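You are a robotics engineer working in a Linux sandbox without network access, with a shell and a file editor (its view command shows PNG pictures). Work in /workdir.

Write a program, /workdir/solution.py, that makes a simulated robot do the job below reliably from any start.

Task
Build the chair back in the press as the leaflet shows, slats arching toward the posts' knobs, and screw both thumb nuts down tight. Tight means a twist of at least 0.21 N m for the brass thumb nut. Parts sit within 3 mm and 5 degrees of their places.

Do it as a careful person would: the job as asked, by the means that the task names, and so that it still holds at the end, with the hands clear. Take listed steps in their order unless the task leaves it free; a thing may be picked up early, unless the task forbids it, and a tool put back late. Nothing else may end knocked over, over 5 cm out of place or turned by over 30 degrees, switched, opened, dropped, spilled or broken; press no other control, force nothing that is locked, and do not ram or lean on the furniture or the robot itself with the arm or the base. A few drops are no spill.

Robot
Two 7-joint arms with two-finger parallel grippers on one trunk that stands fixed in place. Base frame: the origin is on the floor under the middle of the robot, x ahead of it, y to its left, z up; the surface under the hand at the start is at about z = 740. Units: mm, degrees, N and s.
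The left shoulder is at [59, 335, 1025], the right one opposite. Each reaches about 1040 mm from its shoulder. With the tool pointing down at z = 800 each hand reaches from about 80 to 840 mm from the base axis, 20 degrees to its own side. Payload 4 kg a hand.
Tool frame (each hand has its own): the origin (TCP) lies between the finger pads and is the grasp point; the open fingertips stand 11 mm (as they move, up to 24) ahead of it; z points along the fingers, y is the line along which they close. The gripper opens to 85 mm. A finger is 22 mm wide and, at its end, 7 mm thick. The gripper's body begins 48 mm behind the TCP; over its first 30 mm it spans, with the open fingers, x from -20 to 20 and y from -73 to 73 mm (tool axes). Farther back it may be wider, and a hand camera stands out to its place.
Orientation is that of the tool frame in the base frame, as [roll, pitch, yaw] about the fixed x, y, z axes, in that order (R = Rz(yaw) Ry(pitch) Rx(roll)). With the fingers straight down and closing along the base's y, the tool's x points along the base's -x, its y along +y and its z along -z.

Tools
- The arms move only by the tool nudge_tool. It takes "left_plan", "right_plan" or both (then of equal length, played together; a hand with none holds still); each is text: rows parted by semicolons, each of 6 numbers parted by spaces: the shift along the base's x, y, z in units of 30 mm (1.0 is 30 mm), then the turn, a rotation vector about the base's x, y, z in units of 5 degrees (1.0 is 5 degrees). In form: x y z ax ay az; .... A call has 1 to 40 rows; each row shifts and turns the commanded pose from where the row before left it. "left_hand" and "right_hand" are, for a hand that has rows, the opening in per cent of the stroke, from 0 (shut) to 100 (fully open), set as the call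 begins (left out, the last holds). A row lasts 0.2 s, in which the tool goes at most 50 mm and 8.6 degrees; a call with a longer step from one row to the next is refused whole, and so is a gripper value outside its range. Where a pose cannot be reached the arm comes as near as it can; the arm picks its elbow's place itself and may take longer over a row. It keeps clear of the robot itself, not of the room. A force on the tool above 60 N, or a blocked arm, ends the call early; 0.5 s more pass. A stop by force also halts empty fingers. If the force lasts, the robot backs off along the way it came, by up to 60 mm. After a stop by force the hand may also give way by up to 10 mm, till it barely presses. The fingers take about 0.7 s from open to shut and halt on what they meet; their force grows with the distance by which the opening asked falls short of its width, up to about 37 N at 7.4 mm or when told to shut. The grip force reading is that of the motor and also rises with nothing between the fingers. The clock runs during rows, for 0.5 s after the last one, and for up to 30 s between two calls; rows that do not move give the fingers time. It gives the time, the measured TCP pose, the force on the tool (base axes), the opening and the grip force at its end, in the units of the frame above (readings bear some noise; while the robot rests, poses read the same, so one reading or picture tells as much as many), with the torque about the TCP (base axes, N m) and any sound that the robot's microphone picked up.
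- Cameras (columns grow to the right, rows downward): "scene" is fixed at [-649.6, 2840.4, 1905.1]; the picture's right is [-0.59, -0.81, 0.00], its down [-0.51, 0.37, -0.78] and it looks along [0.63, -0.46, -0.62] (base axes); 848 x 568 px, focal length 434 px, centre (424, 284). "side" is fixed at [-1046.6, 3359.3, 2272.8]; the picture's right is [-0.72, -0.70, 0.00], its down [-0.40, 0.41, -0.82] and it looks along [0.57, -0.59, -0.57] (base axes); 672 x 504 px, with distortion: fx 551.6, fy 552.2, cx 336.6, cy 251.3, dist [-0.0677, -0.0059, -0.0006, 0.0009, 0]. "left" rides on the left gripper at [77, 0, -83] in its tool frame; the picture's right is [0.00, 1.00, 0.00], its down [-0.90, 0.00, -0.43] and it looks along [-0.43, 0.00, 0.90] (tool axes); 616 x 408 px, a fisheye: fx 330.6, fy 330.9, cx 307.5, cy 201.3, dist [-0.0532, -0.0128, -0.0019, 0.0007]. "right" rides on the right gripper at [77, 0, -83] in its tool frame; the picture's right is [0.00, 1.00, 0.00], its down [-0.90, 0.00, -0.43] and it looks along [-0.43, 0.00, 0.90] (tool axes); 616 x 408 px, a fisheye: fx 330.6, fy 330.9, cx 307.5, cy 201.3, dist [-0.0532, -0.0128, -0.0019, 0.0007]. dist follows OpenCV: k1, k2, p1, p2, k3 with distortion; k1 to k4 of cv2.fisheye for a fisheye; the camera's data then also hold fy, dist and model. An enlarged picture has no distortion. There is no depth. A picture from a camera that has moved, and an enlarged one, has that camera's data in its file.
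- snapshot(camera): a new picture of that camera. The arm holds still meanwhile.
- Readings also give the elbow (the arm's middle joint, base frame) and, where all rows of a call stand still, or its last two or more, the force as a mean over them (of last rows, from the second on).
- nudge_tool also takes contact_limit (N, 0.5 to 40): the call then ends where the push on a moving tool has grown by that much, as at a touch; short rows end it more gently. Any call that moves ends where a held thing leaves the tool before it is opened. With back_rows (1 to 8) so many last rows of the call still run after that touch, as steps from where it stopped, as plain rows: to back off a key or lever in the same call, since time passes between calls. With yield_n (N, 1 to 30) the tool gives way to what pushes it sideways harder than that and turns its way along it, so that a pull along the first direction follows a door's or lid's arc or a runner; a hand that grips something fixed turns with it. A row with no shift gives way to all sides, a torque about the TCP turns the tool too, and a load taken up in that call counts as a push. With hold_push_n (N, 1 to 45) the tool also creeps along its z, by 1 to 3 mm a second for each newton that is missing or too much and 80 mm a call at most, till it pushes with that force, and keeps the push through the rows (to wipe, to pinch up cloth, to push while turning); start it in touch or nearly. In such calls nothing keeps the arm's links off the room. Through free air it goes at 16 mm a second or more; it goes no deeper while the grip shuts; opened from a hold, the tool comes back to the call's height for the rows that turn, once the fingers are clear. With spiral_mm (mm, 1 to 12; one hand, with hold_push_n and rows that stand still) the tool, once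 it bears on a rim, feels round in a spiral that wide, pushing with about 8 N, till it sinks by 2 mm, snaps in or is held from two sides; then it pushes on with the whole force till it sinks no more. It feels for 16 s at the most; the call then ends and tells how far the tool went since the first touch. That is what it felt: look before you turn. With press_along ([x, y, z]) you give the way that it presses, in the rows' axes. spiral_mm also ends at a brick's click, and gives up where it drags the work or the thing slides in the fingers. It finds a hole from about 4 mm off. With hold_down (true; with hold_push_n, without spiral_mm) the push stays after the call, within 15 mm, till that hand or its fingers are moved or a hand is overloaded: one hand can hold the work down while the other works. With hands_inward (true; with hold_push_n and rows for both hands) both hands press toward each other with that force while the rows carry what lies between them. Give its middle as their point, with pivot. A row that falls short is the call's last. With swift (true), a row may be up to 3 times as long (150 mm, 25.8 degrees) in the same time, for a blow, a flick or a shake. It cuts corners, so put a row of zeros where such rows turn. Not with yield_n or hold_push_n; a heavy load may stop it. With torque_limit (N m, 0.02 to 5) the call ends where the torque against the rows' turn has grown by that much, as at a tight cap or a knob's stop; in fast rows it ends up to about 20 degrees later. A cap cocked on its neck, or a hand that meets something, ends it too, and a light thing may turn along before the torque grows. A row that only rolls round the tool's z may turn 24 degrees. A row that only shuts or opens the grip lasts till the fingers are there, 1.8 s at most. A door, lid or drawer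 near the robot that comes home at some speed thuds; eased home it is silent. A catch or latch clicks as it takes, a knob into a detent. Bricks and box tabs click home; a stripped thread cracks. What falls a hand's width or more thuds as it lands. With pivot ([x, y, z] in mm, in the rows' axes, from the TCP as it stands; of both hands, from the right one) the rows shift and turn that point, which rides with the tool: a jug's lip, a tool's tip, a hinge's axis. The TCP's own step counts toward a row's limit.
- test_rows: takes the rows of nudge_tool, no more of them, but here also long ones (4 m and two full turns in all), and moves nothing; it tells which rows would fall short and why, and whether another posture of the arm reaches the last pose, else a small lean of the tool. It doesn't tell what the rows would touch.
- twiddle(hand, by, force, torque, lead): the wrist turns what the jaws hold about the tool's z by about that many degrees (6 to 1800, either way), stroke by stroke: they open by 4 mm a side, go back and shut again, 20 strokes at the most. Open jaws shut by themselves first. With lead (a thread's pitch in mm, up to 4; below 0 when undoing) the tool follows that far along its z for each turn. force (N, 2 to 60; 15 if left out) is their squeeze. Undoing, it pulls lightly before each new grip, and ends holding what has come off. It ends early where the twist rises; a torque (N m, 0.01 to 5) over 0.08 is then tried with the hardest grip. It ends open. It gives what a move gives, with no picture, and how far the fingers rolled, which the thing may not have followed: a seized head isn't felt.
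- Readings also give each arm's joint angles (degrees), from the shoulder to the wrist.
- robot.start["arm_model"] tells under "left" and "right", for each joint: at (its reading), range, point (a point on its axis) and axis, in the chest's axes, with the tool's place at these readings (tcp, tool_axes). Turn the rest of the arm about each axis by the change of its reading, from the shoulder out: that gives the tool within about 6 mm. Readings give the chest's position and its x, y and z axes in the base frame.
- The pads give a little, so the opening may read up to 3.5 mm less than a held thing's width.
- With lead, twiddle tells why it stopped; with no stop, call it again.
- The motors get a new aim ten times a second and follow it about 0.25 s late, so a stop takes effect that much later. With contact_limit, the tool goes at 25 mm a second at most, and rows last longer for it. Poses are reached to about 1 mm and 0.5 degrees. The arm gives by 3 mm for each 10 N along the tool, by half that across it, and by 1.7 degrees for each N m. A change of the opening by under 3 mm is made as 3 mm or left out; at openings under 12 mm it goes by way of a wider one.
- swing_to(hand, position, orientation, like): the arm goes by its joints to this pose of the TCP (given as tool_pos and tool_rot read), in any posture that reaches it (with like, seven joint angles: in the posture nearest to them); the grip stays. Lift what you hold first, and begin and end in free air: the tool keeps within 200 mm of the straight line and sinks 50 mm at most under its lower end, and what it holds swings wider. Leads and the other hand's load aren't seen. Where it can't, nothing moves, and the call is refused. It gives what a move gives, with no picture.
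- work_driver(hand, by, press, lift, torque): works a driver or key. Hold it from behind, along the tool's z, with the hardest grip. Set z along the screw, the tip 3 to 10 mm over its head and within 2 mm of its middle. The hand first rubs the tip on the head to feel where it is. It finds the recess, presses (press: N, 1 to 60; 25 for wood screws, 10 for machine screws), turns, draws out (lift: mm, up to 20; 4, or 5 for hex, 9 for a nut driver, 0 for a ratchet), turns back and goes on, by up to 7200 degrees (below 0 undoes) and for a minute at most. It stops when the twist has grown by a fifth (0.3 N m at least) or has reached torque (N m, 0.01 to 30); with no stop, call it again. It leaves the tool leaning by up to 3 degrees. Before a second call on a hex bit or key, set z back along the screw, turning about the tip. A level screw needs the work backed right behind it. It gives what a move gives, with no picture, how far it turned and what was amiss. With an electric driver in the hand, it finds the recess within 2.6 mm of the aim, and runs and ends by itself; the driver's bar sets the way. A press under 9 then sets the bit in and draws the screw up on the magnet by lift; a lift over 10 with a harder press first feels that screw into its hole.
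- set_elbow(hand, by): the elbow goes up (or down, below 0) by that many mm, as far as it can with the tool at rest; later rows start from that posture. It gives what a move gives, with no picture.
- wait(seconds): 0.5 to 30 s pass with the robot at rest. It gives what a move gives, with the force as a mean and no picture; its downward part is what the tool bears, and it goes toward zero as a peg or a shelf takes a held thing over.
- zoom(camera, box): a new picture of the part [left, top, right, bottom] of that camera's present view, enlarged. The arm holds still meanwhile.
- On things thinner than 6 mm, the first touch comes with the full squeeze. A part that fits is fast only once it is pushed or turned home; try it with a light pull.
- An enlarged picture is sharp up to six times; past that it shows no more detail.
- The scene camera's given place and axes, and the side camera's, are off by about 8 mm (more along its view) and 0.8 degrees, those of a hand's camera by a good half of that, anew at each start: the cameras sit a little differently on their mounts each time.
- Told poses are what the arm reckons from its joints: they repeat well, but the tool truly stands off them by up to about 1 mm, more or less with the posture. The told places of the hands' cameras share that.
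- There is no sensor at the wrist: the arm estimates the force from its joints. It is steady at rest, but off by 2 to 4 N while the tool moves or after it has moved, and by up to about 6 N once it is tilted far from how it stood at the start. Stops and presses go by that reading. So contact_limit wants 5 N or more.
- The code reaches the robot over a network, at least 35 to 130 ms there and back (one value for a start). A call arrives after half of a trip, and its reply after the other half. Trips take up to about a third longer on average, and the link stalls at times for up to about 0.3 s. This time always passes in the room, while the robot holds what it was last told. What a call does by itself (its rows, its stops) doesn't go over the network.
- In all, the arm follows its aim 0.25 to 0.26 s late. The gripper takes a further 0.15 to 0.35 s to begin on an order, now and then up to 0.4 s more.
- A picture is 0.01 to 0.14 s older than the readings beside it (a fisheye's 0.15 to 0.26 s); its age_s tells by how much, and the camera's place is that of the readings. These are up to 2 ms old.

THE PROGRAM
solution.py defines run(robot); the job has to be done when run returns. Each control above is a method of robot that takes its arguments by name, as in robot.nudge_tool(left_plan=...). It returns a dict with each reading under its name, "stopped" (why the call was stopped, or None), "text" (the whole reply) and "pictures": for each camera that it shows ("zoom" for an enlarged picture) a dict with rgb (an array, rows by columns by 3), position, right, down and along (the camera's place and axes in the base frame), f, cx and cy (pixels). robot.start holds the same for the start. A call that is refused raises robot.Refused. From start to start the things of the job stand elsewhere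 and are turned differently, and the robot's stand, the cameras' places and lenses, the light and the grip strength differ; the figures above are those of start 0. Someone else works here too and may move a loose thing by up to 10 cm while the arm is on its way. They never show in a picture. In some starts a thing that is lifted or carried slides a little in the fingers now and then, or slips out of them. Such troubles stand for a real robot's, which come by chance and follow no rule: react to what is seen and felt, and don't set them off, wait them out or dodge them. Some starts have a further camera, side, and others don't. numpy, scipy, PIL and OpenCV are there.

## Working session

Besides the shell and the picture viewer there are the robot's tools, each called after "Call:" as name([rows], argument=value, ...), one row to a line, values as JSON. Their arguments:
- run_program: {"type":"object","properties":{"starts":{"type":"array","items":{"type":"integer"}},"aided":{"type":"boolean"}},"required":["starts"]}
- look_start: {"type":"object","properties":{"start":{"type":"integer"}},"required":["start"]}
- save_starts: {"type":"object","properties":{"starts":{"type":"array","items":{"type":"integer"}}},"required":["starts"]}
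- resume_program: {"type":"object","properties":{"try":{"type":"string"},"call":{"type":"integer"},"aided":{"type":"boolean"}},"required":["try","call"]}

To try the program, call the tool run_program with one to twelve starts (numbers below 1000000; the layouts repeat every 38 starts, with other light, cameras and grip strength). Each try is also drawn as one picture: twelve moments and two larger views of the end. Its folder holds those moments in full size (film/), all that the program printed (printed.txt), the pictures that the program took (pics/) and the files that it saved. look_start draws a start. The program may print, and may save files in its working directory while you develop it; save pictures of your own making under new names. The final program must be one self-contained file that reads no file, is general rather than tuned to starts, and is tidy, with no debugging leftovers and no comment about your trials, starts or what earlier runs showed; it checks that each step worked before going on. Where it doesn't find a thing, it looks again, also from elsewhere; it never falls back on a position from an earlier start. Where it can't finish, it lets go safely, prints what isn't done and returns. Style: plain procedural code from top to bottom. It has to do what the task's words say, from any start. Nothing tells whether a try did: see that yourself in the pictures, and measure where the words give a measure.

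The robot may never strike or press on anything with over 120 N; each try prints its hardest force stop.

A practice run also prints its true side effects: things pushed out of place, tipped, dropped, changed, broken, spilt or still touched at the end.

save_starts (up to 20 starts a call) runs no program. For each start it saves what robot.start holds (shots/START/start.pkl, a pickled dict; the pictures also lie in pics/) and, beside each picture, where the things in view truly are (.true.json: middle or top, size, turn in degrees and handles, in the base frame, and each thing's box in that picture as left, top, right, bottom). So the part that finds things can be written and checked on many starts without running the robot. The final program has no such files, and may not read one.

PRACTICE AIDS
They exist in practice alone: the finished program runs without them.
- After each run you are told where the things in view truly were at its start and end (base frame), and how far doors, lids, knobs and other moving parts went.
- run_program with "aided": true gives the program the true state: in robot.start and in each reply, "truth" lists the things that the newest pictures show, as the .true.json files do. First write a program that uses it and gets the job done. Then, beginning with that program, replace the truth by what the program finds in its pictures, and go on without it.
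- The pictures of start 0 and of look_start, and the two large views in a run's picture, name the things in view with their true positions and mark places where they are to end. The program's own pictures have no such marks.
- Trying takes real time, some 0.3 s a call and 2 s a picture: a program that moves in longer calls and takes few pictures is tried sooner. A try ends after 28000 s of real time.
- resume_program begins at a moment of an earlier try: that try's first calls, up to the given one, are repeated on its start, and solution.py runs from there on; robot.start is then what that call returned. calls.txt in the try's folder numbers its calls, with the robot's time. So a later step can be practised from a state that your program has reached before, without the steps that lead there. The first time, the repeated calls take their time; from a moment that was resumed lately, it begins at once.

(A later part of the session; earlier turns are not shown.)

```bash
cd /workdir && cat src/i_carry.py src/j_screw.py src/k_run.py src/z_log.py
```

```text
# ---------------------------------------------------------------- taking a part and putting it in its place

BUILT = []      # the names of the parts that are in their places
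HELD = {}       # the plan for the part that is in a hand
PEEK = 25.0     # how far above the start of its last descent a part is held while it is measured
FITTING = {     # the last descent; the kinds of things that it is lined up by, within what radius; its fall when let go
    "post": (33, ("press", "post", "rung", "slat"), 150, 0), "rung": (22, ("post",), 45, 0), "slat": (22, ("post",), 45, 0),
    "saddle": (18, ("post", "rung", "slat"), 70, 0), "bar": (48, ("press",), 260, 0),
    "washer": (18, ("press",), 18, 10.5), "nut": (18, ("press",), 18, 0)}


def span_of(name):
    """How far a part reaches from its middle."""
    return np.linalg.norm(part_of(name)["points"], axis=1).max()


def far_end(name, pose, hand):
    """The end of a long part that this hand's camera should watch: the lower one, or that on its side."""
    points = apply(pose, part_of(name)["points"])
    return points[np.argmax(0.2 * SIDE[hand] * points[:, 1] - points[:, 2])]


def watch(hand, point, toward, others):
    return look_at(hand, point + box(-40, 40, -60, 60, -30, 50), np.multiply(toward, (1, SIDE[hand], 1)), 330, others)


def still_there(name, hands):
    """Measure a loose part's pose anew from close by; tells whether it was found where it was.

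    Of two hands, the first one sees an end of the part and the second is about to take it."""
    for hand in hands:
        for each in [RIDERS[name][0], name] if name in RIDERS else [name]:
            thing, others = loaded(each), things_but(each, *riders_of(each))
            if each not in RIDERS:
                shots = enlarge(hand, in_sight(hand, thing, THINGS[each], others))
            spread = 1.5 if each in RIDERS else 6
            pose, sure, _ = fit(thing, THINGS[each], shots, on_table(spread, min(15, 50 * spread / span_of(each))), others)
            if sure < SURE - 0.07:
                forget(each)
                RIDERS.pop(each, None)
                return False
            note(each, pose)
    return True


def plan_drag(name):
    """The hand, the tool's pose on a part's top and the shift that bring the part where there is more room."""
    thing, pose, blocks = part_of(name), THINGS[name], blocks_but(name)
    points = apply(pose, thing["points"][::3])
    top, rim = np.r_[pose[:2, 3], points[:, 2].max()], points[points[:, 2] > TABLE + 2.5]
    shifts = np.vstack([ring(length, 0) for length in (15, 28)])
    walls = blocks[1:]
    spare = np.array([room_for(rim + share * shifts[:, None], np.zeros(len(rim)), walls) for share in (0, 0.15, 0.4, 0.7, 1)])
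    middle = apply(THINGS["press"], (-190, 0, 0))[:2]
    worth = np.minimum(spare[-1], 45) - np.linalg.norm(top[:2] + shifts[:, :2] - middle, axis=1) / 4
    worth[spare.min(axis=0) < min(spare[0, 0] - 0.3, 3)] = -np.inf
    step, options = shifts[np.argmax(worth)], []
    for hand, heading, pitch in itertools.product(HANDS, range(-180, 180, 15), (0, 10, 20, 30, 40)):
        touch = aim(top, heading, pitch) @ shift(x=10 * (pitch > 0), z=-fingertip(0))
        poses = np.array([shift(*share * step) @ touch for share in (0, 0.5, 1)] + [touch @ shift(z=-BACK_OFF)])
        if np.isfinite(worth.max()) and 270 < stretch(hand, poses).min() and stretch(hand, poses).max() < 725:
            options.append((pitch / 10 - min(hand_room(shift(z=8) @ poses, 0, walls).min(), 10) + facing(hand, poses)[0]
                            + max(0, -SIDE[hand] * top[1]) / 100, hand, poses[0]))
    for _, hand, touch in sorted(options, key=lambda option: option[0])[:25]:
        path = [touch @ shift(z=-BACK_OFF), shift(z=8) @ touch, shift(*step + 8 * UP) @ touch]
        if np.isfinite(best_track(hand, path, 0, blocks)[0]):
            return hand, path, step
    raise Trouble(f"found no way to take a {kind_of(name)}")


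def drag(name):
    """Draw a part that cannot be gripped where it lies into the open, with the fingertips pressed on its top."""
    hand, path, step = plan_drag(name)
    go(hand, path, 0, name)
    grip(hand, 0)
    move(hand, path[1:2], 80)
    move(hand, [shift(z=-12) @ AIM[hand]], 10, contact_limit=5)
    move(hand, [], rest=3, hold_push_n=8, press_along=[0, 0, -1])
    move(hand, [shift(*step) @ AIM[hand]], 20, hold_push_n=8, press_along=[0, 0, -1])
    AIM[hand] = tool(hand)
    move(hand, [shift(z=15) @ AIM[hand], shift(z=15) @ AIM[hand] @ shift(z=-BACK_OFF)], 100)
    forget(name)
    raise Lost(path[-1][:3, 3], f"the {kind_of(name)} lies where it cannot be gripped")


def take(kind, goal):
    """Pick up a loose part of a kind, in such a way that it can be brought to the goal."""
    names = [name for name in NAMES if kind_of(name) == kind and name not in BUILT]
    names = [name for name in names if size(gap(goal, THINGS[name])[:3]) < 30] or names
    plans = [choose_grasp(name, goal, FITTING[kind][0] + PEEK) for name in names]
    if not any(plans):
        lying = [name for name in names if THINGS[name][2, 3] < TABLE + 16]
        if not lying:
            raise Trouble(f"found no way to take a {kind} to its place")
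        drag(lying[CHANCE.integers(len(lying))])
    plan = min(filter(None, plans), key=lambda plan: plan["cost"])
    name, hand = plan["name"], plan["hand"]
    before, hands = THINGS[name], [hand]
    track = go(hand, pick_path(plan["pick"]), plan["pick width"], name)
    if span_of(name) > 100 and watch(OTHER[hand], far_end(name, before, OTHER[hand]), (0, 0.5, 1), track[::2]):
        hands.insert(0, OTHER[hand])
    grip(hand, plan["pick width"])
    if not still_there(name, hands):
        raise Lost(before[:3, 3], f"the {kind} is not where it was")
    pick = THINGS[name] @ inv(before) @ plan["pick"]
    move_exactly(hand, pick @ shift(z=-45), 50)
    blocked = move(hand, [AIM[hand] @ shift(z=45)], 25, contact_limit=10) and size(gap(tool(hand), pick)[:3]) > 2
    if not blocked:
        grip(hand, 0)
    if blocked or not -4 < opening(hand) - plan["width"] < 2.5:
        grip(hand, plan["pick width"])
        move(hand, [AIM[hand] @ shift(z=-BACK_OFF)], 100)
        for each in NAMES:
            if each in THINGS and each not in BUILT and each not in RIDERS and size(gap(THINGS[each], before)[:3]) < 200:
                forget(each)
        raise Lost(before[:3, 3], f"could not get hold of the {kind}")
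    balls = part_of(name)["balls"]
    LOAD[hand] = np.c_[apply(plan["held"], balls[:, :3]), balls[:, 3]]
    HELD.update(plan, pick=pick)
    RIDERS.pop(name, None)
    del THINGS[name]
    move(hand, [shift(z=LIFT) @ AIM[hand]], 80)


def keep_hold():
    if opening(HELD["hand"]) < HELD["width"] - 4.5:
        raise Trouble(f"the {kind_of(HELD['name'])} slipped out of the fingers")


def landmarks(kind, point):
    """The edges of what has been built, round a point, by which a part of this kind is lined up."""
    _, kinds, radius, _ = FITTING[kind]
    return joined([(part_of(name), shift(*-point) @ THINGS[name]) for name in ["press"] + BUILT if kind_of(name) in kinds], radius)


def peeks(hover, point):
    """Tool poses above the hover pose, those first from which the part in the hand hides least of its place."""
    hand, name = HELD["hand"], HELD["name"]
    poses = np.array([shift(*step) @ hover for step in [PEEK * UP, *ring(32, PEEK, sides=8)]])
    marks, blocks = landmarks(kind_of(name), point), blocks_but()
    seen = np.array([len(in_sight(hand, marks, shift(*point), things_but() + [(part_of(name), pose @ HELD["held"])], pose))
                     for pose in poses], float)
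    spare = np.minimum(room_for(carried(poses, LOAD[hand]), LOAD[hand][:, 3], blocks), hand_room(poses, opening(hand), blocks))
    seen[0] *= 1.2
    return [poses[k] for k in np.argsort(-seen) if spare[k] > min(10, spare[0] - 1)]


def bearings(hand, name, pose, point):
    """How far the things round a point stand off their places as a hand's camera sees them, and its pictures."""
    marks, others = landmarks(kind_of(name), point), things_but() + [(part_of(name), pose)]
    own = in_sight(hand, part_of(name), pose, things_but())
    shots = enlarge(hand, np.vstack([in_sight(hand, marks, shift(*point), others), own[np.linalg.norm(own - point, axis=1) < 190]]))
    found = fit(marks, shift(*point), shots, WAYS[[0, 1, 2, 5]] * np.array([[4], [4], [1], [0.5]]), others, scanned=2)[0]
    if kind_of(name) == "saddle":
        found[1, 3] = point[1]
    return found @ shift(*-point), shots


def in_hand_ways(hand, pose, slide, angle):
    """The ways in which a held part may be off: it slides along the pads and turns between them."""
    x, y, z = tool(hand)[:3, :3].T
    turns = [np.r_[np.cross(np.radians(spin), pose[:3, 3] - tool(hand)[:3, 3]), spin] for spin in (angle * y, 0.6 * x, 0.6 * z)]
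    return [np.r_[slide * x, 0, 0, 0], np.r_[slide * z, 0, 0, 0], *turns, np.r_[y, 0, 0, 0]]


def measure_hold(shots):
    """Fit the held part to the pictures, and note how it sits in the hand; gives its pose."""
    hand, name = HELD["hand"], HELD["name"]
    pose, fits = tool(hand) @ HELD["held"], []
    for slide in (4, 12):
        ways = in_hand_ways(hand, pose, slide, min(3 * slide, 100 * slide / span_of(name)))
        fits.append(fit(part_of(name), pose, shots, ways, things_but()))
        if fits[-1][1] > SURE + 0.1:
            break
    pose, sure, _ = max(fits, key=lambda result: result[2])
    if sure < SURE - 0.12:
        raise Trouble(f"cannot make out how the {kind_of(name)} sits in the hand")
    HELD["held"] = inv(tool(hand)) @ pose
    return pose


def pictures_of(name, pose, eyes):
    """Pictures of a part; `eyes` gives for each hand the point to look round and the correction of its camera."""
    shots = []
    for hand, (point, correction) in eyes.items():
        points = in_sight(hand, part_of(name), inv(correction) @ pose, things_but(name))
        shots += [dict(shot, told=correction @ shot["told"])
                  for shot in enlarge(hand, points[np.linalg.norm(points - point, axis=1) < 190])]
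    return shots


def sits(name, pose, goal, sideways):
    """Whether a part is down at its goal, upright, and no more than so far to the side."""
    step = gap(goal, pose)
    lean = size(step[3:5])
    across = np.ptp(apply(goal, part_of(name)["points"])[:, :2], axis=0)
    rise = step[2] + np.radians(np.abs(step[4:2:-1]) @ across / 2)
    return -7 < rise < 2.8 and size(step[:2]) < sideways and lean < 8


def put():
    """Bring the held part over its goal, line it up by what the cameras see, lower it and let go."""
    hand, other, name, goal = HELD["hand"], OTHER[HELD["hand"]], HELD["name"], HELD["goal"]
    descent, _, _, fall = FITTING[kind_of(name)]
    point = np.r_[goal[:2, 3], apply(goal, part_of(name)["points"])[:, 2].min()]
    for attempt in range(4):
        keep_hold()
        way = place_path(goal @ inv(HELD["held"]), descent)
        width, blocks = HELD["place width"], blocks_but()
        peek = next((pose for pose in peeks(way[0], point) if np.isfinite(best_track(hand, [pose] + way, width, blocks)[0])), way[0])
        if attempt and can_follow(hand, [peek] + way, width, blocks):
            move(hand, [peek], 80, rest=1)
        else:
            track = go(hand, [peek] + way, width, name)
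        keep_hold()
        end = far_end(name, goal, other)
        own = camera_of(planned_shot(hand))[:3, 3] - end
        sides = sorted(ring(1, 0.75)[6:13], key=lambda side: abs(unit(own[:2] * (1, SIDE[other])) @ side[:2]) + abs(side.sum() - 0.75) / 3)
        watched = span_of(name) > 50 and any(watch(other, end, side, track[::2]) for side in sides[2 * attempt::3])
        offset, shots = bearings(hand, name, tool(hand) @ HELD["held"], point)
        eyes = {hand: (point, np.eye(4))}
        if watched:
            theirs, more = bearings(other, name, tool(hand) @ HELD["held"], end)
            eyes[other] = end, offset @ inv(theirs)
            shots += [dict(shot, told=eyes[other][1] @ shot["told"]) for shot in more]
        measure_hold(shots)
        move_exactly(hand, shift(z=descent) @ offset @ goal @ inv(HELD["held"]), span_of(name))
        move(hand, [shift(z=-descent - 2) @ AIM[hand]], 25, rest=1, contact_limit=8 + 5 * attempt)
        keep_hold()
        if sits(name, measure_hold(pictures_of(name, tool(hand) @ HELD["held"], eyes)), offset @ goal, 6):
            break
        move(hand, [shift(z=(offset @ goal @ inv(HELD["held"]))[2, 3] + descent - AIM[hand][2, 3]) @ AIM[hand]], 50)
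    else:
        raise Trouble(f"the {kind_of(name)} would not go into its place")
    let_go(width)
    goal = shift(z=-fall) @ goal
    ways = WAYS * np.array([[4], [4], [3]] + [[min(8, 200 / span_of(name))]] * 3)
    pose, sure, _ = fit(part_of(name), offset @ goal, pictures_of(name, offset @ goal, eyes), ways, things_but())
    if sure < SURE - 0.12:
        raise Lost(goal[:3, 3], f"the {kind_of(name)} did not stay in its place")
    THINGS[name] = inv(offset) @ pose
    if not sits(name, pose, offset @ goal, 4):
        raise Trouble(f"the {kind_of(name)} does not sit right")
    THINGS[name] = goal
    BUILT.append(name)


def let_go(width):
    hand = HELD["hand"]
    grip(hand, width)
    LOAD[hand] = NOTHING
    HELD.clear()
    move(hand, [AIM[hand] @ shift(z=-BACK_OFF)], 100, rest=1)


def put_back():
    """Set the held part down where it was taken from."""
    hand, name, pick = HELD["hand"], HELD["name"], HELD["pick"]
    if opening(hand) > HELD["width"] - 4.5:
        move(hand, [shift(z=LIFT) @ AIM[hand]], 80)
        go(hand, place_path(pick, LIFT), HELD["pick width"], name)
        move(hand, [shift(z=-2) @ pick], 25, contact_limit=8)
        THINGS[name] = pick @ HELD["held"]
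    let_go(HELD["pick width"])


def install(kind, goal):
    """Put a part of a kind at its goal; after a mishap, look for the parts anew and try again."""
    near = None
    for attempt in range(7):
        try:
            search(near)
            take(kind, shift(z=FITTING[kind][3]) @ goal)
            return put()
        except Trouble as trouble:
            near = trouble.args[0] if isinstance(trouble, Lost) else tool(HELD.get("hand", "right"))[:3, 3]
            if HELD:
                put_back()
            if attempt == 6:
                raise
# ---------------------------------------------------------------- screwing a nut down

PITCH, NUT_START, NUT_SEAT = 1.25, 243.4, 236.3      # the thread, and a nut's height before and after
NUT_GRIP, NUT_OPEN = 31.0, 42.0


def stroke_poses(point, pitch, headings):
    hold = shift(x=5 * np.sin(np.radians(pitch)), z=5 - fingertip(NUT_GRIP))
    return [aim(point + 1.5 * UP, heading, pitch) @ hold for heading in headings]


def stroke_path(point, pitch, first, sweep):
    poses = stroke_poses(point, pitch, np.arange(first, first - sweep - 1, -15))
    return [poses[0] @ shift(z=-BACK_OFF)] + poses


def plan_strokes(name):
    """The hand, its lean, its first heading and the sweep by which a nut is best turned."""
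    point, blocks, options = THINGS[name][:3, 3], blocks_but(name), []
    for hand, *stroke in itertools.product(HANDS, (0, 15, 30, 45), range(-180, 180, 30), (180, 120, 90, 60)):
        poses = np.array(stroke_path(point, *stroke))
        reach = stretch(hand, poses)
        if 262 < reach.min() and reach.max() < 729:
            options.append((360 / stroke[2] + stroke[0] / 30 + max(0, reach.max() - 660) / 25 + facing(hand, poses).mean()
                            + max(0, -SIDE[hand] * point[1]) / 100, hand, stroke))
    best = (np.inf,)
    for rough, hand, stroke in sorted(options):
        if rough + 1.5 > best[0]:
            break
        best = min(best, (rough + best_track(hand, stroke_path(point, *stroke), NUT_OPEN, blocks)[0], hand, stroke))
    if not np.isfinite(best[0]):
        raise Trouble("found no way to turn a nut")
    return {"hand": best[1], "stroke": best[2], "sunk": 0.0}


def measure_nut(name, plan):
    """Note where the nut is, and how far it has sunk since it was first seen from this pose of the hand."""
    hand, others = plan["hand"], things_but(name)
    shots = enlarge(hand, in_sight(hand, PARTS["nut"], THINGS[name], others))
    ways = np.vstack([across_view(shots[0], THINGS[name][:3, 3], 3), WAYS[5] * 15, WAYS[2] * 5])
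    pose, sure, _ = fit(PARTS["nut"], THINGS[name], shots, ways, others)
    if sure < SURE - 0.12:
        raise Trouble("a nut is not on its rod")
    THINGS[name] = pose
    plan["sunk"] = plan.setdefault("top", pose[2, 3]) - pose[2, 3]


def slips(hand, poses):
    """Turn on in small steps; tells whether the nut stood against a hard twist while the jaws rode over a corner."""
    widths, twists = [], []
    for pose in poses:
        move(hand, [pose])
        widths.append(opening(hand))
        twists.append(NOW[hand + "_ft_torque"][2])
    widths, top = np.array(widths), int(np.argmax(widths))
    return min(widths[top] - widths[:top + 1].min(), widths[top] - widths[top:].min()) >= 0.35 and np.ptp(twists) >= 0.25


def stroke(name, plan, feel):
    """One stroke with the jaws shut and back with them open; with `feel`, tells whether the nut is tight."""
    hand, (pitch, first, sweep), point = plan["hand"], plan["stroke"], THINGS[name][:3, 3]
    sinking = PITCH * sweep / 360
    forth = stroke_poses(point - sinking * UP, pitch, np.linspace(first, first - sweep, int(sweep / 8.5) + 2))
    grip(hand, 0)
    if not -4 < opening(hand) - NUT_GRIP < 2.5:
        grip(hand, NUT_OPEN)
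        raise Trouble("could not get hold of a nut")
    tight = False
    if feel:
        move(hand, stroke_poses(point, pitch, np.linspace(first, first - sweep + 48, int(sweep / 8.5) + 2))[1:])
        tight = slips(hand, stroke_poses(point, pitch, np.linspace(first - sweep + 42, first - sweep, 8)))
    else:
        move(hand, forth[1:], rest=1)
    grip(hand, NUT_OPEN)
    move(hand, forth[-2::-1], rest=1)
    THINGS[name] = shift(z=-sinking * (not tight)) @ THINGS[name]
    return tight


def approach_nut(name, plan):
    hand = plan["hand"]
    path = stroke_path(THINGS[name][:3, 3], *plan["stroke"])
    go(hand, path, NUT_OPEN, name)
    grip(hand, NUT_OPEN)
    if move(hand, [path[1]], 25, rest=1, contact_limit=10):
        raise Trouble("the fingers met something at a nut")


def screw(name, plan, tighten):
    """Turn a nut down to just above its seat, or on until it is tight."""
    hand, (_, _, sweep), depth = plan["hand"], plan["stroke"], NUT_START - NUT_SEAT
    approach_nut(name, plan)
    try:
        for _ in range(16):
            measure_nut(name, plan)
            strokes = int((depth - 0.5 - plan["sunk"]) / PITCH * 360 / sweep)
            if strokes < 1 and not tighten:
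                return
            for _ in range(int(np.clip(strokes, 1, 720 // sweep))):
                if not can_follow(hand, stroke_path(THINGS[name][:3, 3], *plan["stroke"])[1:], NUT_OPEN, blocks_but(name)):
                    move(hand, [AIM[hand] @ shift(z=-BACK_OFF)], 100)
                    approach_nut(name, plan)
                if stroke(name, plan, strokes < 1):
                    return
        raise Trouble("a nut did not come down tight")
    finally:
        grip(hand, NUT_OPEN)
        move(hand, [AIM[hand] @ shift(z=-BACK_OFF)], 100)
# ---------------------------------------------------------------- the job


def leaflet(press):
    """The leaflet's steps in their order, up to the washers: what each is called, the kind of part and its place."""
    lower = press @ shift(0, -7, 42) @ turn(z=-90)
    steps = [("the lower post", "post", lower)]
    steps += [("the rungs", "rung", lower @ shift(x, 0, 69)) for x in RUNG_HOLES[::-1]]
    steps += [("the slats", "slat", lower @ shift(x, 0, 69)) for x in SLAT_SLOTS[::-1]]
    steps += [("the upper post", "post", lower @ shift(z=138) @ turn(x=180))]
    steps += [("the saddles", "saddle", press @ shift(0, y, 194) @ turn(z=90)) for y in CRADLES[::-1]]
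    steps += [("the bar", "bar", press @ shift(z=216) @ turn(z=90))]
    return steps + [("the washers", "washer", press @ shift(0, y, 227.5)) for y in RODS[::-1]]


def run(robot):
    NOW.update(robot.start, robot=robot)
    doing = "the search for the parts"
    try:
        find_press()
        search()
        for doing, kind, goal in leaflet(THINGS["press"]):
            install(kind, goal)
        doing, plans = "the thumb nuts", {}
        for y in RODS[::-1]:
            install("nut", THINGS["press"] @ shift(0, y, NUT_START))
            plans[BUILT[-1]] = plan_strokes(BUILT[-1])
            screw(BUILT[-1], plans[BUILT[-1]], tighten=len(plans) == 2)
        for name in plans:
            screw(name, plans[name], tighten=True)
        print("The chair back is in the press and both thumb nuts are tight.")
    except Trouble as trouble:
        print(f"Not done: {doing}, and what comes after that ({trouble.args[-1]}).")
    if "press" in THINGS:
        for hand in HANDS:
            park(hand)
# ---- dev logging
import pickle, time, traceback
np.set_printoptions(precision=2, suppress=True, linewidth=200)
LOGF=[None]; NCALL=[0]; NFIT=[0]; TRUE={}; T0=time.time()
def log(*a):
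    if LOGF[0] is None: LOGF[0]=open('log.txt','w')
    print(*a,file=LOGF[0],flush=True)
def ps(p): return '(%.1f %.1f %.1f y%.1f t%.1f)'%(*p[:3,3],yaw_of(p),tilt_of(p))
_call = call
def call(control, **a):
    try: r = _call(control, **a)
    except NOW['robot'].Refused as e:
        log('   REFUSED',control,e,{k:np.round(v).tolist() for k,v in a.items() if k in('position','orientation','like','box')}); raise
    NCALL[0]+=1
    h = a.get('hand') or ('left' if 'left_plan' in a else 'right' if 'right_plan' in a else None)
    if h:
        opts={k:v for k,v in a.items() if k not in ('hand','left_plan','right_plan','position','orientation','like')}
        ex=[l for l in r['text'].split('\n') if l and not l.startswith(('left_','right_','clock','chest','left joints','right joints','stops so','hardest press'))]
        log('   #%d %.0fs %s %s'%(NCALL[0],r['clock'],control[:5],h[0]), r[h+'_tool_pos'], r[h+'_tool_rot'], 'F', r[h+'_force'], 'T',r[h+'_ft_torque'],'w', r[h+'_gripper_width'], 'J', [int(v) for v in r[h+'_joint angles']], {k:(round(v,2) if isinstance(v,float) else v) for k,v in opts.items()} or '', ('STOP ' if r['stopped'] else '')+' | '.join(ex)[:300])
    return r
_as_shot=as_shot
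def as_shot(picture,hand):
    s=_as_shot(picture,hand); s['call']=NCALL[0]; s['truth']=NOW.get('truth'); return s
KINDS={'ash chair post':'post','short oak rung':'rung','arched cherry slat':'slat','walnut saddle block':'saddle','press bar':'bar','steel washer':'washer','brass thumb nut':'nut','parts block':'rack','washer rest':'rest'}
def nearest_truth(pose,shots,kind=None):
    best=None
    for s in shots:
        for t in s.get('truth') or []:
            if kind and KINDS.get(t['name'])!=kind: continue
            c=pose[:3,3]+(6.3*pose[:3,0] if 'slat' in t['name'] else 0); d=c-t['centre']
            if best is None or size(d)<best[0]: best=(size(d),d,t)
    return '' if best is None or best[0]>150 else 'true %s d%s y%s t%s'%(KINDS.get(best[2]['name'],best[2]['name']),best[1].round(1),best[2]['yaw'],best[2]['tilt'])
_fit=fit
def fit(part,pose,shots,free,others=(),scanned=3):
    import sys
    t=time.time(); r=_fit(part,pose,shots,free,others,scanned); f=sys._getframe(1)
    while f.f_code.co_name.startswith('<'): f=f.f_back
    name=f.f_locals.get('each') or f.f_locals.get('name') or ''; NFIT[0]+=1
    log('  fit%d %s %s %s sure %.2f ev %.0f moved %s -> %s %s [%.1fs]'%(NFIT[0],f.f_code.co_name,name,''.join(s['hand'][0] for s in shots),r[1],r[2],gap(pose,r[0]).round(1),ps(r[0]),nearest_truth(r[0],shots,kind_of(name)) if name and f.f_code.co_name!='bearings' else '',time.time()-t))
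    for s in shots:
        if not s.get('saved'):
            pickle.dump({k:v for k,v in s.items() if k!='tone'},open('shot%d%s.pkl'%(s['call'],s['hand'][0]),'wb')); s['saved']=1
    key=lambda p: next((k for k,v in PARTS.items() if v is p),None) or {k:v for k,v in p.items()}
    pickle.dump(dict(part=key(part),pose=pose,shots=[('%d%s'%(s['call'],s['hand'][0]),s['told'],s['arms']) for s in shots],free=free,others=[(key(p),q) for p,q in others],scanned=scanned,result=r,mount={k:v.copy() for k,v in MOUNT_ERROR.items()}),open('fit%d.pkl'%NFIT[0],'wb'))
    return r
def traced(name,show=lambda a,r:''):
    fn=globals()[name]
    def wrap(*a,**k):
        t=time.time()
        try: r=fn(*a,**k)
        except Trouble as e:
            log('  !! %s raised %r'%(name,e)); raise
        log(' %s %s [%.1fs]'%(name,show(a,r),time.time()-t)); return r
    globals()[name]=wrap
traced('spot',lambda a,r:a[0]+' '+' '.join('%.2f(%d %d %d)'%(s,*p[:2,3],yaw_of(p)) for s,p in r))
traced('calibrate',lambda a,r:'%s %s %s'%(ps(THINGS['press']),MOUNT_ERROR['right'],MOUNT_ERROR['left']))
traced('choose_grasp',lambda a,r:a[0]+(' none' if r is None else ' %s cost %.1f w%g/%g/%g pick %s place %s'%(r['hand'],r['cost'],r['width'],r['pick width'],r['place width'],ps(r['pick']@turn(x=180)),ps(r['goal']@inv(r['held'])@turn(x=180)))))
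traced('look_at',lambda a,r:'%s %s cost %.1f'%(a[0],r,view_cost(a[0],tool(a[0])[None],a[1],np.array(a[2],float),a[3])[0]))
traced('route',lambda a,r:'%s %s'%(a[0],None if r is None else len(r)))
traced('plan_drag',lambda a,r:'%s %s %s'%(r[0],ps(r[1][1]),r[2])); traced('go',lambda a,r:a[0]); traced('search'); traced('take'); traced('put'); traced('put_back')
traced('sits',lambda a,r:'%s %s %s'%(a[0],r,gap(a[2],a[1]).round(1)))
traced('plan_strokes',lambda a,r:str(r)); traced('measure_nut',lambda a,r:'sunk %.2f'%a[1]['sunk']); traced('stroke',lambda a,r:'%s %s'%(a[2],r)); traced('screw')
_install=install
def install(kind,goal):
    state=dict(THINGS=THINGS,BUILT=BUILT,RIDERS=RIDERS,MOUNT_ERROR=MOUNT_ERROR,AIM=AIM,LENS={h:{k:v for k,v in l.items() if k not in('rgb','tone','truth')} for h,l in LENS.items()},NOW={k:v for k,v in NOW.items() if k not in('robot','pictures','truth')})
    pickle.dump(state,open('state%d.pkl'%NCALL[0],'wb'))
    log('=== %s at call %d clock %.0f real %.0f goal %s'%(kind,NCALL[0],NOW['clock'],time.time()-T0,ps(goal)))
    if len(BUILT)>=STOP_AFTER: raise Trouble('dev stop')
    return _install(kind,goal)
STOP_AFTER=99
_run=run
def run(robot):
    try: _run(robot)
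    except Exception: log(traceback.format_exc()); print(traceback.format_exc()[-600:])
    log('=== end clock %.0f real %.0f'%(NOW['clock'],time.time()-T0))
```

```bash
cd /workdir && cat lg.sh; ls runs | tail -12; ls runs/030_start0 | grep -v -E 'fit|shot|state' ; W=200 ./lg.sh 030 0 '=== nut' | head -90
```

```text
#!/bin/bash
# lg.sh run start from-pattern [calls]
f=runs/$(printf %03d $1)_start$2/log.txt
if [ -n "$4" ]; then sed -n "/$3/,\$p" $f; else sed -n "/$3/,\$p" $f | grep -vE '^   #|^ route . ?|^ search|^ go |^ take|^ put |^ sits .* True' | sed 's/ \[[0-9.]*s\]$//'; fi | cut -c1-${W:-200}
028_start0
028_start1
028_start5
028_start8
029_start15
029_start2
029_start25
029_start4
030_start0
030_start11
030_start5
030_start8
calls.txt
film
film.png
log.txt
pics
printed.txt
solution.pysed: can't read runs/024_start0/log.txt: No such file or directory
```

```bash
cd /workdir && W=220 ./lg.sh 30 0 '=== nut' | head -110
```

```text
=== nut at call 416 clock 527 real 474 goal (603.4 249.5 983.4 y-0.0 t0.0)
 choose_grasp nut 0 left cost 3.0 w31/47/47 pick (359.3 -284.6 767.6 y-103.9 t30.0) place (595.5 251.6 1003.5 y-15.0 t30.0)
 choose_grasp nut 1 right cost 3.7 w31/47/47 pick (417.6 -407.1 766.4 y-109.1 t40.0) place (600.6 239.0 1002.3 y75.0 t40.0)
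  fit115 still_there nut 0 l sure 0.93 ev 65 moved [-0.9  0.4  0.   0.   0.   1.6] -> (356.4 -292.0 747.5 y-87.3 t0.0) true nut d[-0.6 -0.   0.5] y-87.0 t0
  fit116 bearings nut 0 l sure 0.79 ev 12 moved [ 0.2 -0.6  0.   0.   0.  -0. ] -> (603.6 248.9 975.9 y-0.0 t0.0) 
  fit117 measure_hold nut 0 l sure 0.69 ev 63 moved [-0.1 -0.5  0.2  0.4  1.8 -0. ] -> (580.7 226.1 1026.6 y-30.2 t1.8) true nut d[ 0.7 -0.9  0.6] y0.0 t0
  fit118 measure_hold nut 0 l sure 0.68 ev 61 moved [ 0.2 -0.1  0.4  0.   0.  -0. ] -> (603.8 248.6 983.8 y-29.8 t0.2) true nut d[ 0.8 -1.4  0.8] y0.0 t0
  fit119 put nut 0 l sure 0.96 ev 68 moved [ 0.1 -0.4  0.1 -0.2 -1.5  0. ] -> (603.7 248.4 983.5 y-30.0 t1.5) true nut d[ 0.7 -1.6  0.5] y0.0 t0
 plan_strokes {'hand': 'left', 'stroke': [0, 60, 180], 'sunk': 0.0}
  fit120 measure_nut nut 0 l sure 0.72 ev 60 moved [1.  0.1 0.5 0.  0.  0.1] -> (604.4 249.5 983.9 y-30.0 t0.0) true nut d[ 1.4 -0.5  0.9] y0.0 t0
 measure_nut sunk 0.00
 stroke False False
 stroke False False
 stroke False False
 stroke False False
  fit121 measure_nut nut 0 l sure 0.72 ev 60 moved [ 0.2  0.2 -0.2  0.   0.   0.3] -> (604.6 249.8 981.2 y-29.7 t0.0) true nut d[ 1.6 -0.2  0.2] y0.0 t0
 measure_nut sunk 2.69
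 stroke False False
 stroke False False
 stroke False False
 stroke False False
  fit122 measure_nut nut 0 l sure 0.59 ev 49 moved [-0.1  0.1  0.3  0.   0.   0.7] -> (604.5 249.9 979.0 y-29.0 t0.0) true nut d[ 1.5 -0.1  1. ] y1.0 t0
 measure_nut sunk 4.87
 stroke False False
 stroke False False
  fit123 measure_nut nut 0 l sure 0.59 ev 49 moved [ 0.1 -0.   0.9  0.   0.   0.6] -> (604.6 249.8 978.7 y-28.4 t0.0) true nut d[ 1.6 -0.2  1.7] y1.0 t0
 measure_nut sunk 5.22
 stroke False False
 stroke False False
  fit124 measure_nut nut 0 l sure 0.62 ev 51 moved [ 0.1  0.3 -0.9 -0.  -0.  -0.4] -> (604.6 250.1 976.6 y-28.7 t0.0) true nut d[1.6 0.1 0.6] y1.0 t0
 measure_nut sunk 7.34
 screw 
=== nut at call 498 clock 734 real 612 goal (603.1 -230.5 983.4 y-0.0 t0.0)
 choose_grasp nut 1 right cost 2.1 w31/47/47 pick (416.8 -409.6 767.6 y-109.1 t30.0) place (595.2 -228.4 1003.5 y-15.0 t30.0)
  fit125 still_there nut 1 r sure 0.93 ev 65 moved [-0.7  1.4  0.   0.   0.  -2.4] -> (413.5 -415.9 747.5 y-96.5 t0.0) true nut d[-0.5  1.1  0.5] y-67.0 t0
  fit126 bearings nut 1 r sure 0.58 ev 10 moved [-1.3  0.6  0.   0.   0.  -0. ] -> (601.8 -230.0 975.9 y-0.0 t0.0) 
  fit127 measure_hold nut 1 r sure 0.69 ev 63 moved [-0.6 -0.2 -0.2  0.2  0.8 -0. ] -> (634.3 -230.2 1025.9 y-30.0 t0.7) true nut d[-0.7 -0.2 -0.1] y30.0 t0
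  fit128 measure_hold nut 1 r sure 0.69 ev 65 moved [-0.1  0.2 -0.1  0.2  0.6 -0. ] -> (601.8 -230.1 983.5 y-30.1 t0.5) true nut d[-1.2 -0.1 -0.5] y30.0 t0
  fit129 put nut 1 r sure 0.94 ev 84 moved [ 0.  -0.5 -0.7 -1.3 -0.9 -0.4] -> (601.8 -230.5 982.7 y-30.4 t1.5) true nut d[-1.2 -0.5 -1.3] y30.0 t0
 plan_strokes {'hand': 'right', 'stroke': [0, 90, 180], 'sunk': 0.0}
  fit130 measure_nut nut 1 r sure 0.78 ev 72 moved [ 0.   0.6  0.8 -0.  -0.  -0. ] -> (603.1 -229.9 984.2 y-30.1 t0.0) true nut d[0.1 0.1 0.2] y30.0 t0
 measure_nut sunk 0.00
 stroke False False
 stroke False False
 stroke False False
 stroke False False
  fit131 measure_nut nut 1 r sure 0.78 ev 69 moved [-0.4 -0.2 -0.2  0.   0.   0.4] -> (602.7 -230.0 981.6 y-29.6 t0.0) true nut d[-0.3 -0.   0.6] y30.0 t0
 measure_nut sunk 2.66
 stroke False False
 stroke False False
 stroke False False
 stroke False False
  fit132 measure_nut nut 1 r sure 0.66 ev 59 moved [ 0.1  0.   0.1 -0.  -0.  -0.2] -> (602.8 -230.0 979.2 y-29.8 t0.0) true nut d[-0.2  0.   0.2] y30.0 t0
 measure_nut sunk 5.03
 stroke False False
 stroke False False
  fit133 measure_nut nut 1 r sure 0.67 ev 59 moved [-0.1 -0.  -0.1  0.   0.   0.2] -> (602.7 -230.0 977.9 y-29.7 t0.0) true nut d[-0.3 -0.   0.9] y30.0 t0
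 measure_nut sunk 6.35
 stroke True False
  fit134 measure_nut nut 1 r sure 0.68 ev 60 moved [ 0.5  0.  -0.2 -0.  -0.  -0.5] -> (603.2 -230.0 977.1 y-30.2 t0.0) true nut d[ 0.2 -0.   0.1] y-150.0 t0
 measure_nut sunk 7.15
 stroke True False
  fit135 measure_nut nut 1 r sure 0.67 ev 59 moved [-0.   0.   0.3  0.   0.   0.3] -> (603.1 -230.0 976.7 y-29.9 t0.0) true nut d[0.1 0.  0.7] y30.0 t0
 measure_nut sunk 7.50
 stroke True True
 screw 
  fit136 measure_nut nut 0 l sure 0.63 ev 45 moved [-0.1  0.   0.   0.   0.   0.2] -> (604.5 250.1 976.6 y-28.5 t0.0) true nut d[1.5 0.1 0.6] y1.0 t0
 measure_nut sunk 7.33
 stroke True True
 screw 
  fit137 measure_nut nut 1 r sure 0.68 ev 59 moved [-0.   0.1  0.1 -0.  -0.  -0.7] -> (603.1 -229.8 976.9 y-30.6 t0.0) true nut d[0.1 0.2 0.9] y29.0 t0
 measure_nut sunk 7.36
 stroke True True
 screw 
=== end clock 1026 real 842
```

```bash
cd /workdir && W=260 ./lg.sh 30 0 'fit135' 1 | sed 's/J \[[^]]*\]//' | head -70; cat runs/030_start0/printed.txt
```

```text
  fit135 measure_nut nut 1 r sure 0.67 ev 59 moved [-0.   0.   0.3  0.   0.   0.3] -> (603.1 -230.0 976.7 y-29.9 t0.0) true nut d[0.1 0.  0.7] y30.0 t0 [0.0s]
 measure_nut sunk 7.50 [1.1s]
   #591 942s nudge r [603.0, -229.7, 996.2] [-179.8, -0.2, 89.8] F [2.0, 0.2, 0.4] T [0.04, 0.33, -0.11] w 31.8  {'right_hand': 0.0} 
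   #592 947s nudge r [603.1, -230.2, 996.1] [-179.8, 0.1, -42.1] F [1.0, -0.7, 0.9] T [0.24, 0.42, 0.05] w 31.1   
   #593 948s nudge r [603.1, -230.2, 996.1] [-179.8, 0.1, -47.2] F [0.5, -0.8, 1.8] T [0.1, 0.37, 0.45] w 31.1   
   #594 949s nudge r [603.2, -230.6, 996.1] [-179.8, 0.1, -53.2] F [-0.7, -0.6, 1.9] T [-0.01, 0.18, 0.39] w 31.4   
   #595 949s nudge r [603.1, -230.5, 996.1] [-179.8, 0.0, -59.7] F [0.7, -0.4, 0.9] T [0.06, 0.45, 0.16] w 31.8   
   #596 950s nudge r [603.1, -230.7, 996.1] [-179.8, 0.0, -65.6] F [0.4, 0.2, 0.7] T [0.1, 0.33, 0.05] w 31.4   
   #597 951s nudge r [603.0, -230.5, 996.1] [-179.8, 0.0, -72.2] F [-0.1, -1.5, 1.8] T [0.26, 0.52, -0.07] w 31.1   
   #598 952s nudge r [602.9, -230.3, 996.1] [-179.9, 0.0, -77.3] F [1.3, -1.0, 0.6] T [0.21, 0.47, 0.4] w 31.1   
   #599 952s nudge r [602.7, -230.0, 996.2] [-179.9, 0.0, -83.4] F [1.2, -0.8, 1.8] T [0.16, 0.32, 0.4] w 31.4   
   #600 953s nudge r [602.7, -229.8, 996.2] [-179.9, 0.0, -89.5] F [0.8, 0.4, 1.1] T [-0.12, 0.35, 0.18] w 31.8   
   #601 954s nudge r [602.7, -229.9, 996.2] [-179.9, 0.0, -90.0] F [-0.1, 0.4, 1.0] T [-0.17, 0.26, -0.18] w 42.2  {'right_hand': 49.41} 
   #602 959s nudge r [602.8, -229.8, 996.2] [180.0, 0.0, 89.9] F [1.0, -0.8, 1.6] T [0.04, 0.39, -0.13] w 42.2   
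 stroke True True [20.0s]
   #603 960s nudge r [602.8, -229.7, 996.3] [180.0, 0.0, 89.8] F [1.0, -0.8, 1.6] T [0.05, 0.39, -0.13] w 42.2  {'right_hand': 49.41} 
   #604 962s nudge r [602.5, -229.9, 1065.7] [180.0, 0.0, 89.8] F [0.9, -0.8, 0.1] T [0.37, 0.33, -0.16] w 42.2   
 screw  [157.1s]
 route left 1 [0.0s]
   #605 962s swing l [604.6, 249.9, 1066.8] [179.9, 0.1, 60.0] F [1.7, -1.8, 1.8] T [0.38, 0.14, -0.01] w 42.2   
   #606 963s nudge l [604.6, 249.9, 1066.8] [179.9, 0.1, 60.1] F [1.5, -1.7, 1.8] T [0.37, 0.12, -0.01] w 42.2   
 go left [0.8s]
   #607 964s nudge l [604.6, 249.9, 1066.9] [179.9, 0.1, 60.1] F [1.3, -1.6, 1.8] T [0.36, 0.09, -0.01] w 42.2  {'left_hand': 49.41} 
   #608 968s nudge l [604.8, 249.9, 996.0] [179.8, 0.1, 60.0] F [0.9, -1.9, 1.8] T [0.37, 0.05, 0.21] w 42.2  {'contact_limit': 10} 
  fit136 measure_nut nut 0 l sure 0.63 ev 45 moved [-0.1  0.   0.   0.   0.   0.2] -> (604.5 250.1 976.6 y-28.5 t0.0) true nut d[1.5 0.1 0.6] y1.0 t0 [0.0s]
 measure_nut sunk 7.33 [0.8s]
   #610 970s nudge l [603.6, 250.8, 996.3] [-179.9, 0.1, 60.1] F [-2.7, -0.5, 3.2] T [0.34, 0.02, 0.2] w 31.8  {'left_hand': 0.0} 
   #611 974s nudge l [603.1, 249.5, 995.7] [179.7, -0.2, -71.3] F [-1.7, -3.9, 1.1] T [0.16, 0.2, 0.61] w 31.1   
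   #612 975s nudge l [603.2, 249.1, 995.6] [179.7, -0.1, -77.5] F [-4.8, -4.3, 1.6] T [0.35, 0.13, 0.46] w 31.4   
   #613 976s nudge l [602.9, 248.6, 995.5] [179.8, -0.3, -83.7] F [-1.2, -6.8, 1.6] T [0.51, 0.34, 0.27] w 31.8   
   #614 977s nudge l [603.0, 249.5, 995.5] [179.6, 0.0, -89.7] F [-3.8, -4.1, 1.4] T [0.4, 0.08, 0.12] w 31.4   
   #615 977s nudge l [602.9, 249.7, 995.5] [179.8, 0.2, -96.2] F [-0.9, -2.9, 1.5] T [0.31, 0.43, -0.12] w 31.1   
   #616 978s nudge l [603.2, 250.9, 995.4] [179.9, -0.1, -101.5] F [-3.1, -1.9, 1.0] T [0.19, 0.21, 0.41] w 31.1   
   #617 979s nudge l [603.5, 250.8, 995.4] [179.6, -0.1, -107.1] F [-1.1, -1.1, -0.1] T [0.22, 0.23, 0.45] w 31.4   
   #618 980s nudge l [603.7, 251.2, 995.4] [179.8, 0.0, -113.8] F [-2.7, -1.7, 1.6] T [0.33, -0.03, 0.4] w 31.8   
   #619 980s nudge l [603.7, 251.3, 995.6] [179.9, 0.0, -119.6] F [-2.2, -1.2, 0.8] T [0.31, -0.05, 0.23] w 31.8   
   #620 982s nudge l [604.7, 249.2, 995.8] [179.9, 0.0, -119.8] F [0.4, -1.1, 0.7] T [0.19, 0.06, 0.07] w 42.2  {'left_hand': 49.41} 
   #621 987s nudge l [604.9, 250.1, 995.1] [179.9, 0.1, 60.0] F [2.5, -1.9, 1.3] T [0.13, 0.36, 0.09] w 42.2   
 stroke True True [21.1s]
   #622 988s nudge l [604.9, 250.2, 995.1] [179.9, 0.1, 59.9] F [2.8, -1.9, 1.4] T [0.13, 0.41, 0.09] w 42.2  {'left_hand': 49.41} 
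   #623 989s nudge l [604.2, 250.2, 1065.8] [179.8, 0.1, 59.9] F [2.1, -1.9, 0.5] T [0.4, 0.3, -0.09] w 42.2   
 screw  [25.5s]
 route right 1 [0.0s]
   #624 990s swing r [602.6, -230.2, 1066.5] [180.0, 0.0, 89.8] F [0.7, -0.5, 0.1] T [0.37, 0.27, -0.17] w 42.2   
   #625 990s nudge r [602.6, -230.2, 1066.5] [180.0, 0.0, 89.8] F [0.7, -0.5, 0.1] T [0.36, 0.26, -0.17] w 42.2   
 go right [0.7s]
   #626 991s nudge r [602.6, -230.2, 1066.5] [180.0, 0.0, 89.8] F [0.6, -0.6, 0.1] T [0.36, 0.26, -0.16] w 42.2  {'right_hand': 49.41} 
   #627 995s nudge r [603.2, -229.8, 996.2] [-179.9, 0.0, 89.8] F [0.1, 0.5, 1.4] T [0.03, 0.35, -0.1] w 42.2  {'contact_limit': 10} 
  fit137 measure_nut nut 1 r sure 0.68 ev 59 moved [-0.   0.1  0.1 -0.  -0.  -0.7] -> (603.1 -229.8 976.9 y-30.6 t0.0) true nut d[0.1 0.2 0.9] y29.0 t0 [0.0s]
 measure_nut sunk 7.36 [0.9s]
   #629 996s nudge r [603.0, -229.7, 996.6] [-179.9, 0.0, 89.8] F [-0.9, 0.1, 1.5] T [0.13, 0.27, -0.12] w 31.8  {'right_hand': 0.0} 
   #630 1001s nudge r [603.4, -230.2, 996.3] [-179.9, 0.0, -42.1] F [1.7, 0.1, 0.4] T [-0.13, 0.23, -0.15] w 31.1   
   #631 1002s nudge r [602.9, -229.7, 996.4] [-179.9, 0.0, -47.1] F [0.8, -0.3, 1.3] T [0.0, 0.44, 0.39] w 31.1   
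   #632 1003s nudge r [602.9, -229.7, 996.3] [-179.9, 0.0, -53.1] F [0.8, 0.1, 1.4] T [0.1, 0.38, 0.4] w 31.4   
   #633 1004s nudge r [602.7, -229.4, 996.3] [-179.9, 0.0, -59.3] F [0.1, -0.6, 0.3] T [0.16, 0.4, 0.31] w 31.8   
   #634 1004s nudge r [603.0, -229.8, 996.3] [-179.8, 0.0, -65.8] F [0.8, 0.0, 0.5] T [0.18, 0.34, 0.23] w 31.4   
   #635 1005s nudge r [603.0, -230.0, 996.4] [-179.8, 0.0, -71.9] F [-0.4, 0.4, 1.5] T [0.09, 0.19, 0.08] w 31.1   
   #636 1006s nudge r [602.9, -229.5, 996.4] [-179.8, 0.0, -77.3] F [-0.6, -0.2, 0.8] T [0.16, 0.12, 0.44] w 31.1   
   #637 1007s nudge r [603.0, -229.8, 996.4] [-179.8, -0.1, -83.1] F [1.5, -0.5, 2.0] T [0.06, 0.36, 0.35] w 31.4   
   #638 1008s nudge r [602.9, -229.4, 996.3] [-179.8, 0.0, -89.4] F [0.4, -0.9, 0.8] T [0.15, 0.24, 0.31] w 31.8   
   #639 1009s nudge r [602.9, -229.4, 996.3] [-179.8, 0.0, -89.9] F [0.1, -0.9, 0.8] T [0.16, 0.21, -0.01] w 42.2  {'right_hand': 49.41} 
   #640 1014s nudge r [603.2, -229.4, 996.0] [-180.0, 0.1, 89.9] F [0.2, -0.2, 1.8] T [0.01, 0.22, -0.02] w 42.2   
 stroke True True [20.5s]
   #641 1014s nudge r [603.2, -229.5, 996.0] [-180.0, 0.1, 89.9] F [0.2, -0.2, 1.8] T [0.0, 0.21, -0.01] w 42.2  {'right_hand': 49.41} 
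   #642 1016s nudge r [602.7, -229.7, 1066.1] [-180.0, 0.1, 89.9] F [1.3, -0.1, 0.6] T [0.13, 0.35, -0.15] w 42.2   
 screw  [25.0s]
 route right 1 [0.0s]
   #643 1020s swing r [322.0, -328.5, 1270.9] [179.9, -30.0, -0.1] F [3.0, -1.2, 0.4] T [0.13, 0.71, -0.12] w 42.2   
   #644 1021s nudge r [322.3, -328.5, 1270.7] [179.9, -30.0, -0.1] F [2.4, -1.1, 0.2] T [0.14, 0.62, -0.12] w 42.2   
 route left 1 [0.0s]
The chair back is in the press and both thumb nuts are tight.
```

```bash
cd /workdir && for d in runs/0*; do if [ -f $d/log.txt ]; then n=$(grep -c '^=== ' $d/log.txt); s=$(grep -ciE 'left the tool|thud' $d/log.txt); echo "$d installs=$n slips=$s"; fi; done | tail -60; grep -iE -B3 'left the tool|thud' runs/*/log.txt | cut -c1-330 | sed 's/J \[[^]]*\]//' | head -60
```

```text
runs/027_start0 installs=2 slips=0
runs/027_start1 installs=1 slips=0
runs/027_start5 installs=3 slips=0
runs/027_start8 installs=3 slips=0
runs/028_start0 installs=13 slips=0
runs/028_start1 installs=2 slips=0
runs/028_start5 installs=14 slips=0
runs/028_start8 installs=11 slips=0
runs/029_start15 installs=0 slips=0
runs/029_start2 installs=0 slips=0
runs/029_start25 installs=0 slips=0
runs/029_start4 installs=0 slips=0
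runs/030_start0 installs=16 slips=0
runs/030_start11 installs=15 slips=3
runs/030_start5 installs=16 slips=0
runs/030_start8 installs=16 slips=0
runs/030_start11/log.txt-   #411 544s nudge l [467.9, -80.9, 817.1] [-180.0, -30.0, -117.9] F [0.0, -0.7, -2.9] T [0.06, 0.14, -0.01] w 30.8   
runs/030_start11/log.txt- take  [10.3s]
runs/030_start11/log.txt- route left 2 [0.2s]
runs/030_start11/log.txt:   #412 548s swing l [653.0, -38.0, 1007.2] [-175.3, -30.6, -75.3] F [-0.9, 0.2, -0.5] T [-0.17, 0.01, -0.04] w 0.0   STOP heard: thud | stopped (left hand): the held thing left the tool; the commanded pose is now the measured one
runs/030_start11/log.txt:  !! go raised Trouble('stopped (left hand): the held thing left the tool; the commanded pose is now the measured one')
runs/030_start11/log.txt:  !! put raised Trouble('stopped (left hand): the held thing left the tool; the commanded pose is now the measured one')
```

```bash
cd /workdir && ls runs | awk -F_ '{print $1}' | uniq -c | tr '\n' ' '; echo; grep -liE 'left the tool|slipped' runs/*/printed.txt runs/*/calls.txt 2>/dev/null; head -5 runs/030_start11/calls.txt; grep -iE 'left the tool|slipped' runs/0[012]*/printed.txt | cut -c1-250 | head
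```

```text
      1 003       1 004       1 005       1 006       1 007       1 008       1 009       1 010       1 011       1 012       1 013       1 014       1 015       1 016       1 017       1 018       1 019       1 020       1 021       1 022       1 023       1 024       1 025       6 026       4 027       4 028       4 029       4 030 
runs/010_start0/printed.txt
1 0.2 s zoom
2 0.3 s zoom
3 0.5 s zoom
4 0.7 s zoom
5 3.5 s swing_to
runs/010_start0/printed.txt:   #51 82s nudge l [554.7, 454.1, 926.0] [179.9, -25.0, 0.2] F [1.1, -1.3, 0.4] T [0.46, 0.03, 0.27] w 0.0 J [-40, 24, -29, 110, 11, 24, 6]   stopped in row 3 (left hand): the held thing left the tool; the commanded pose i
```

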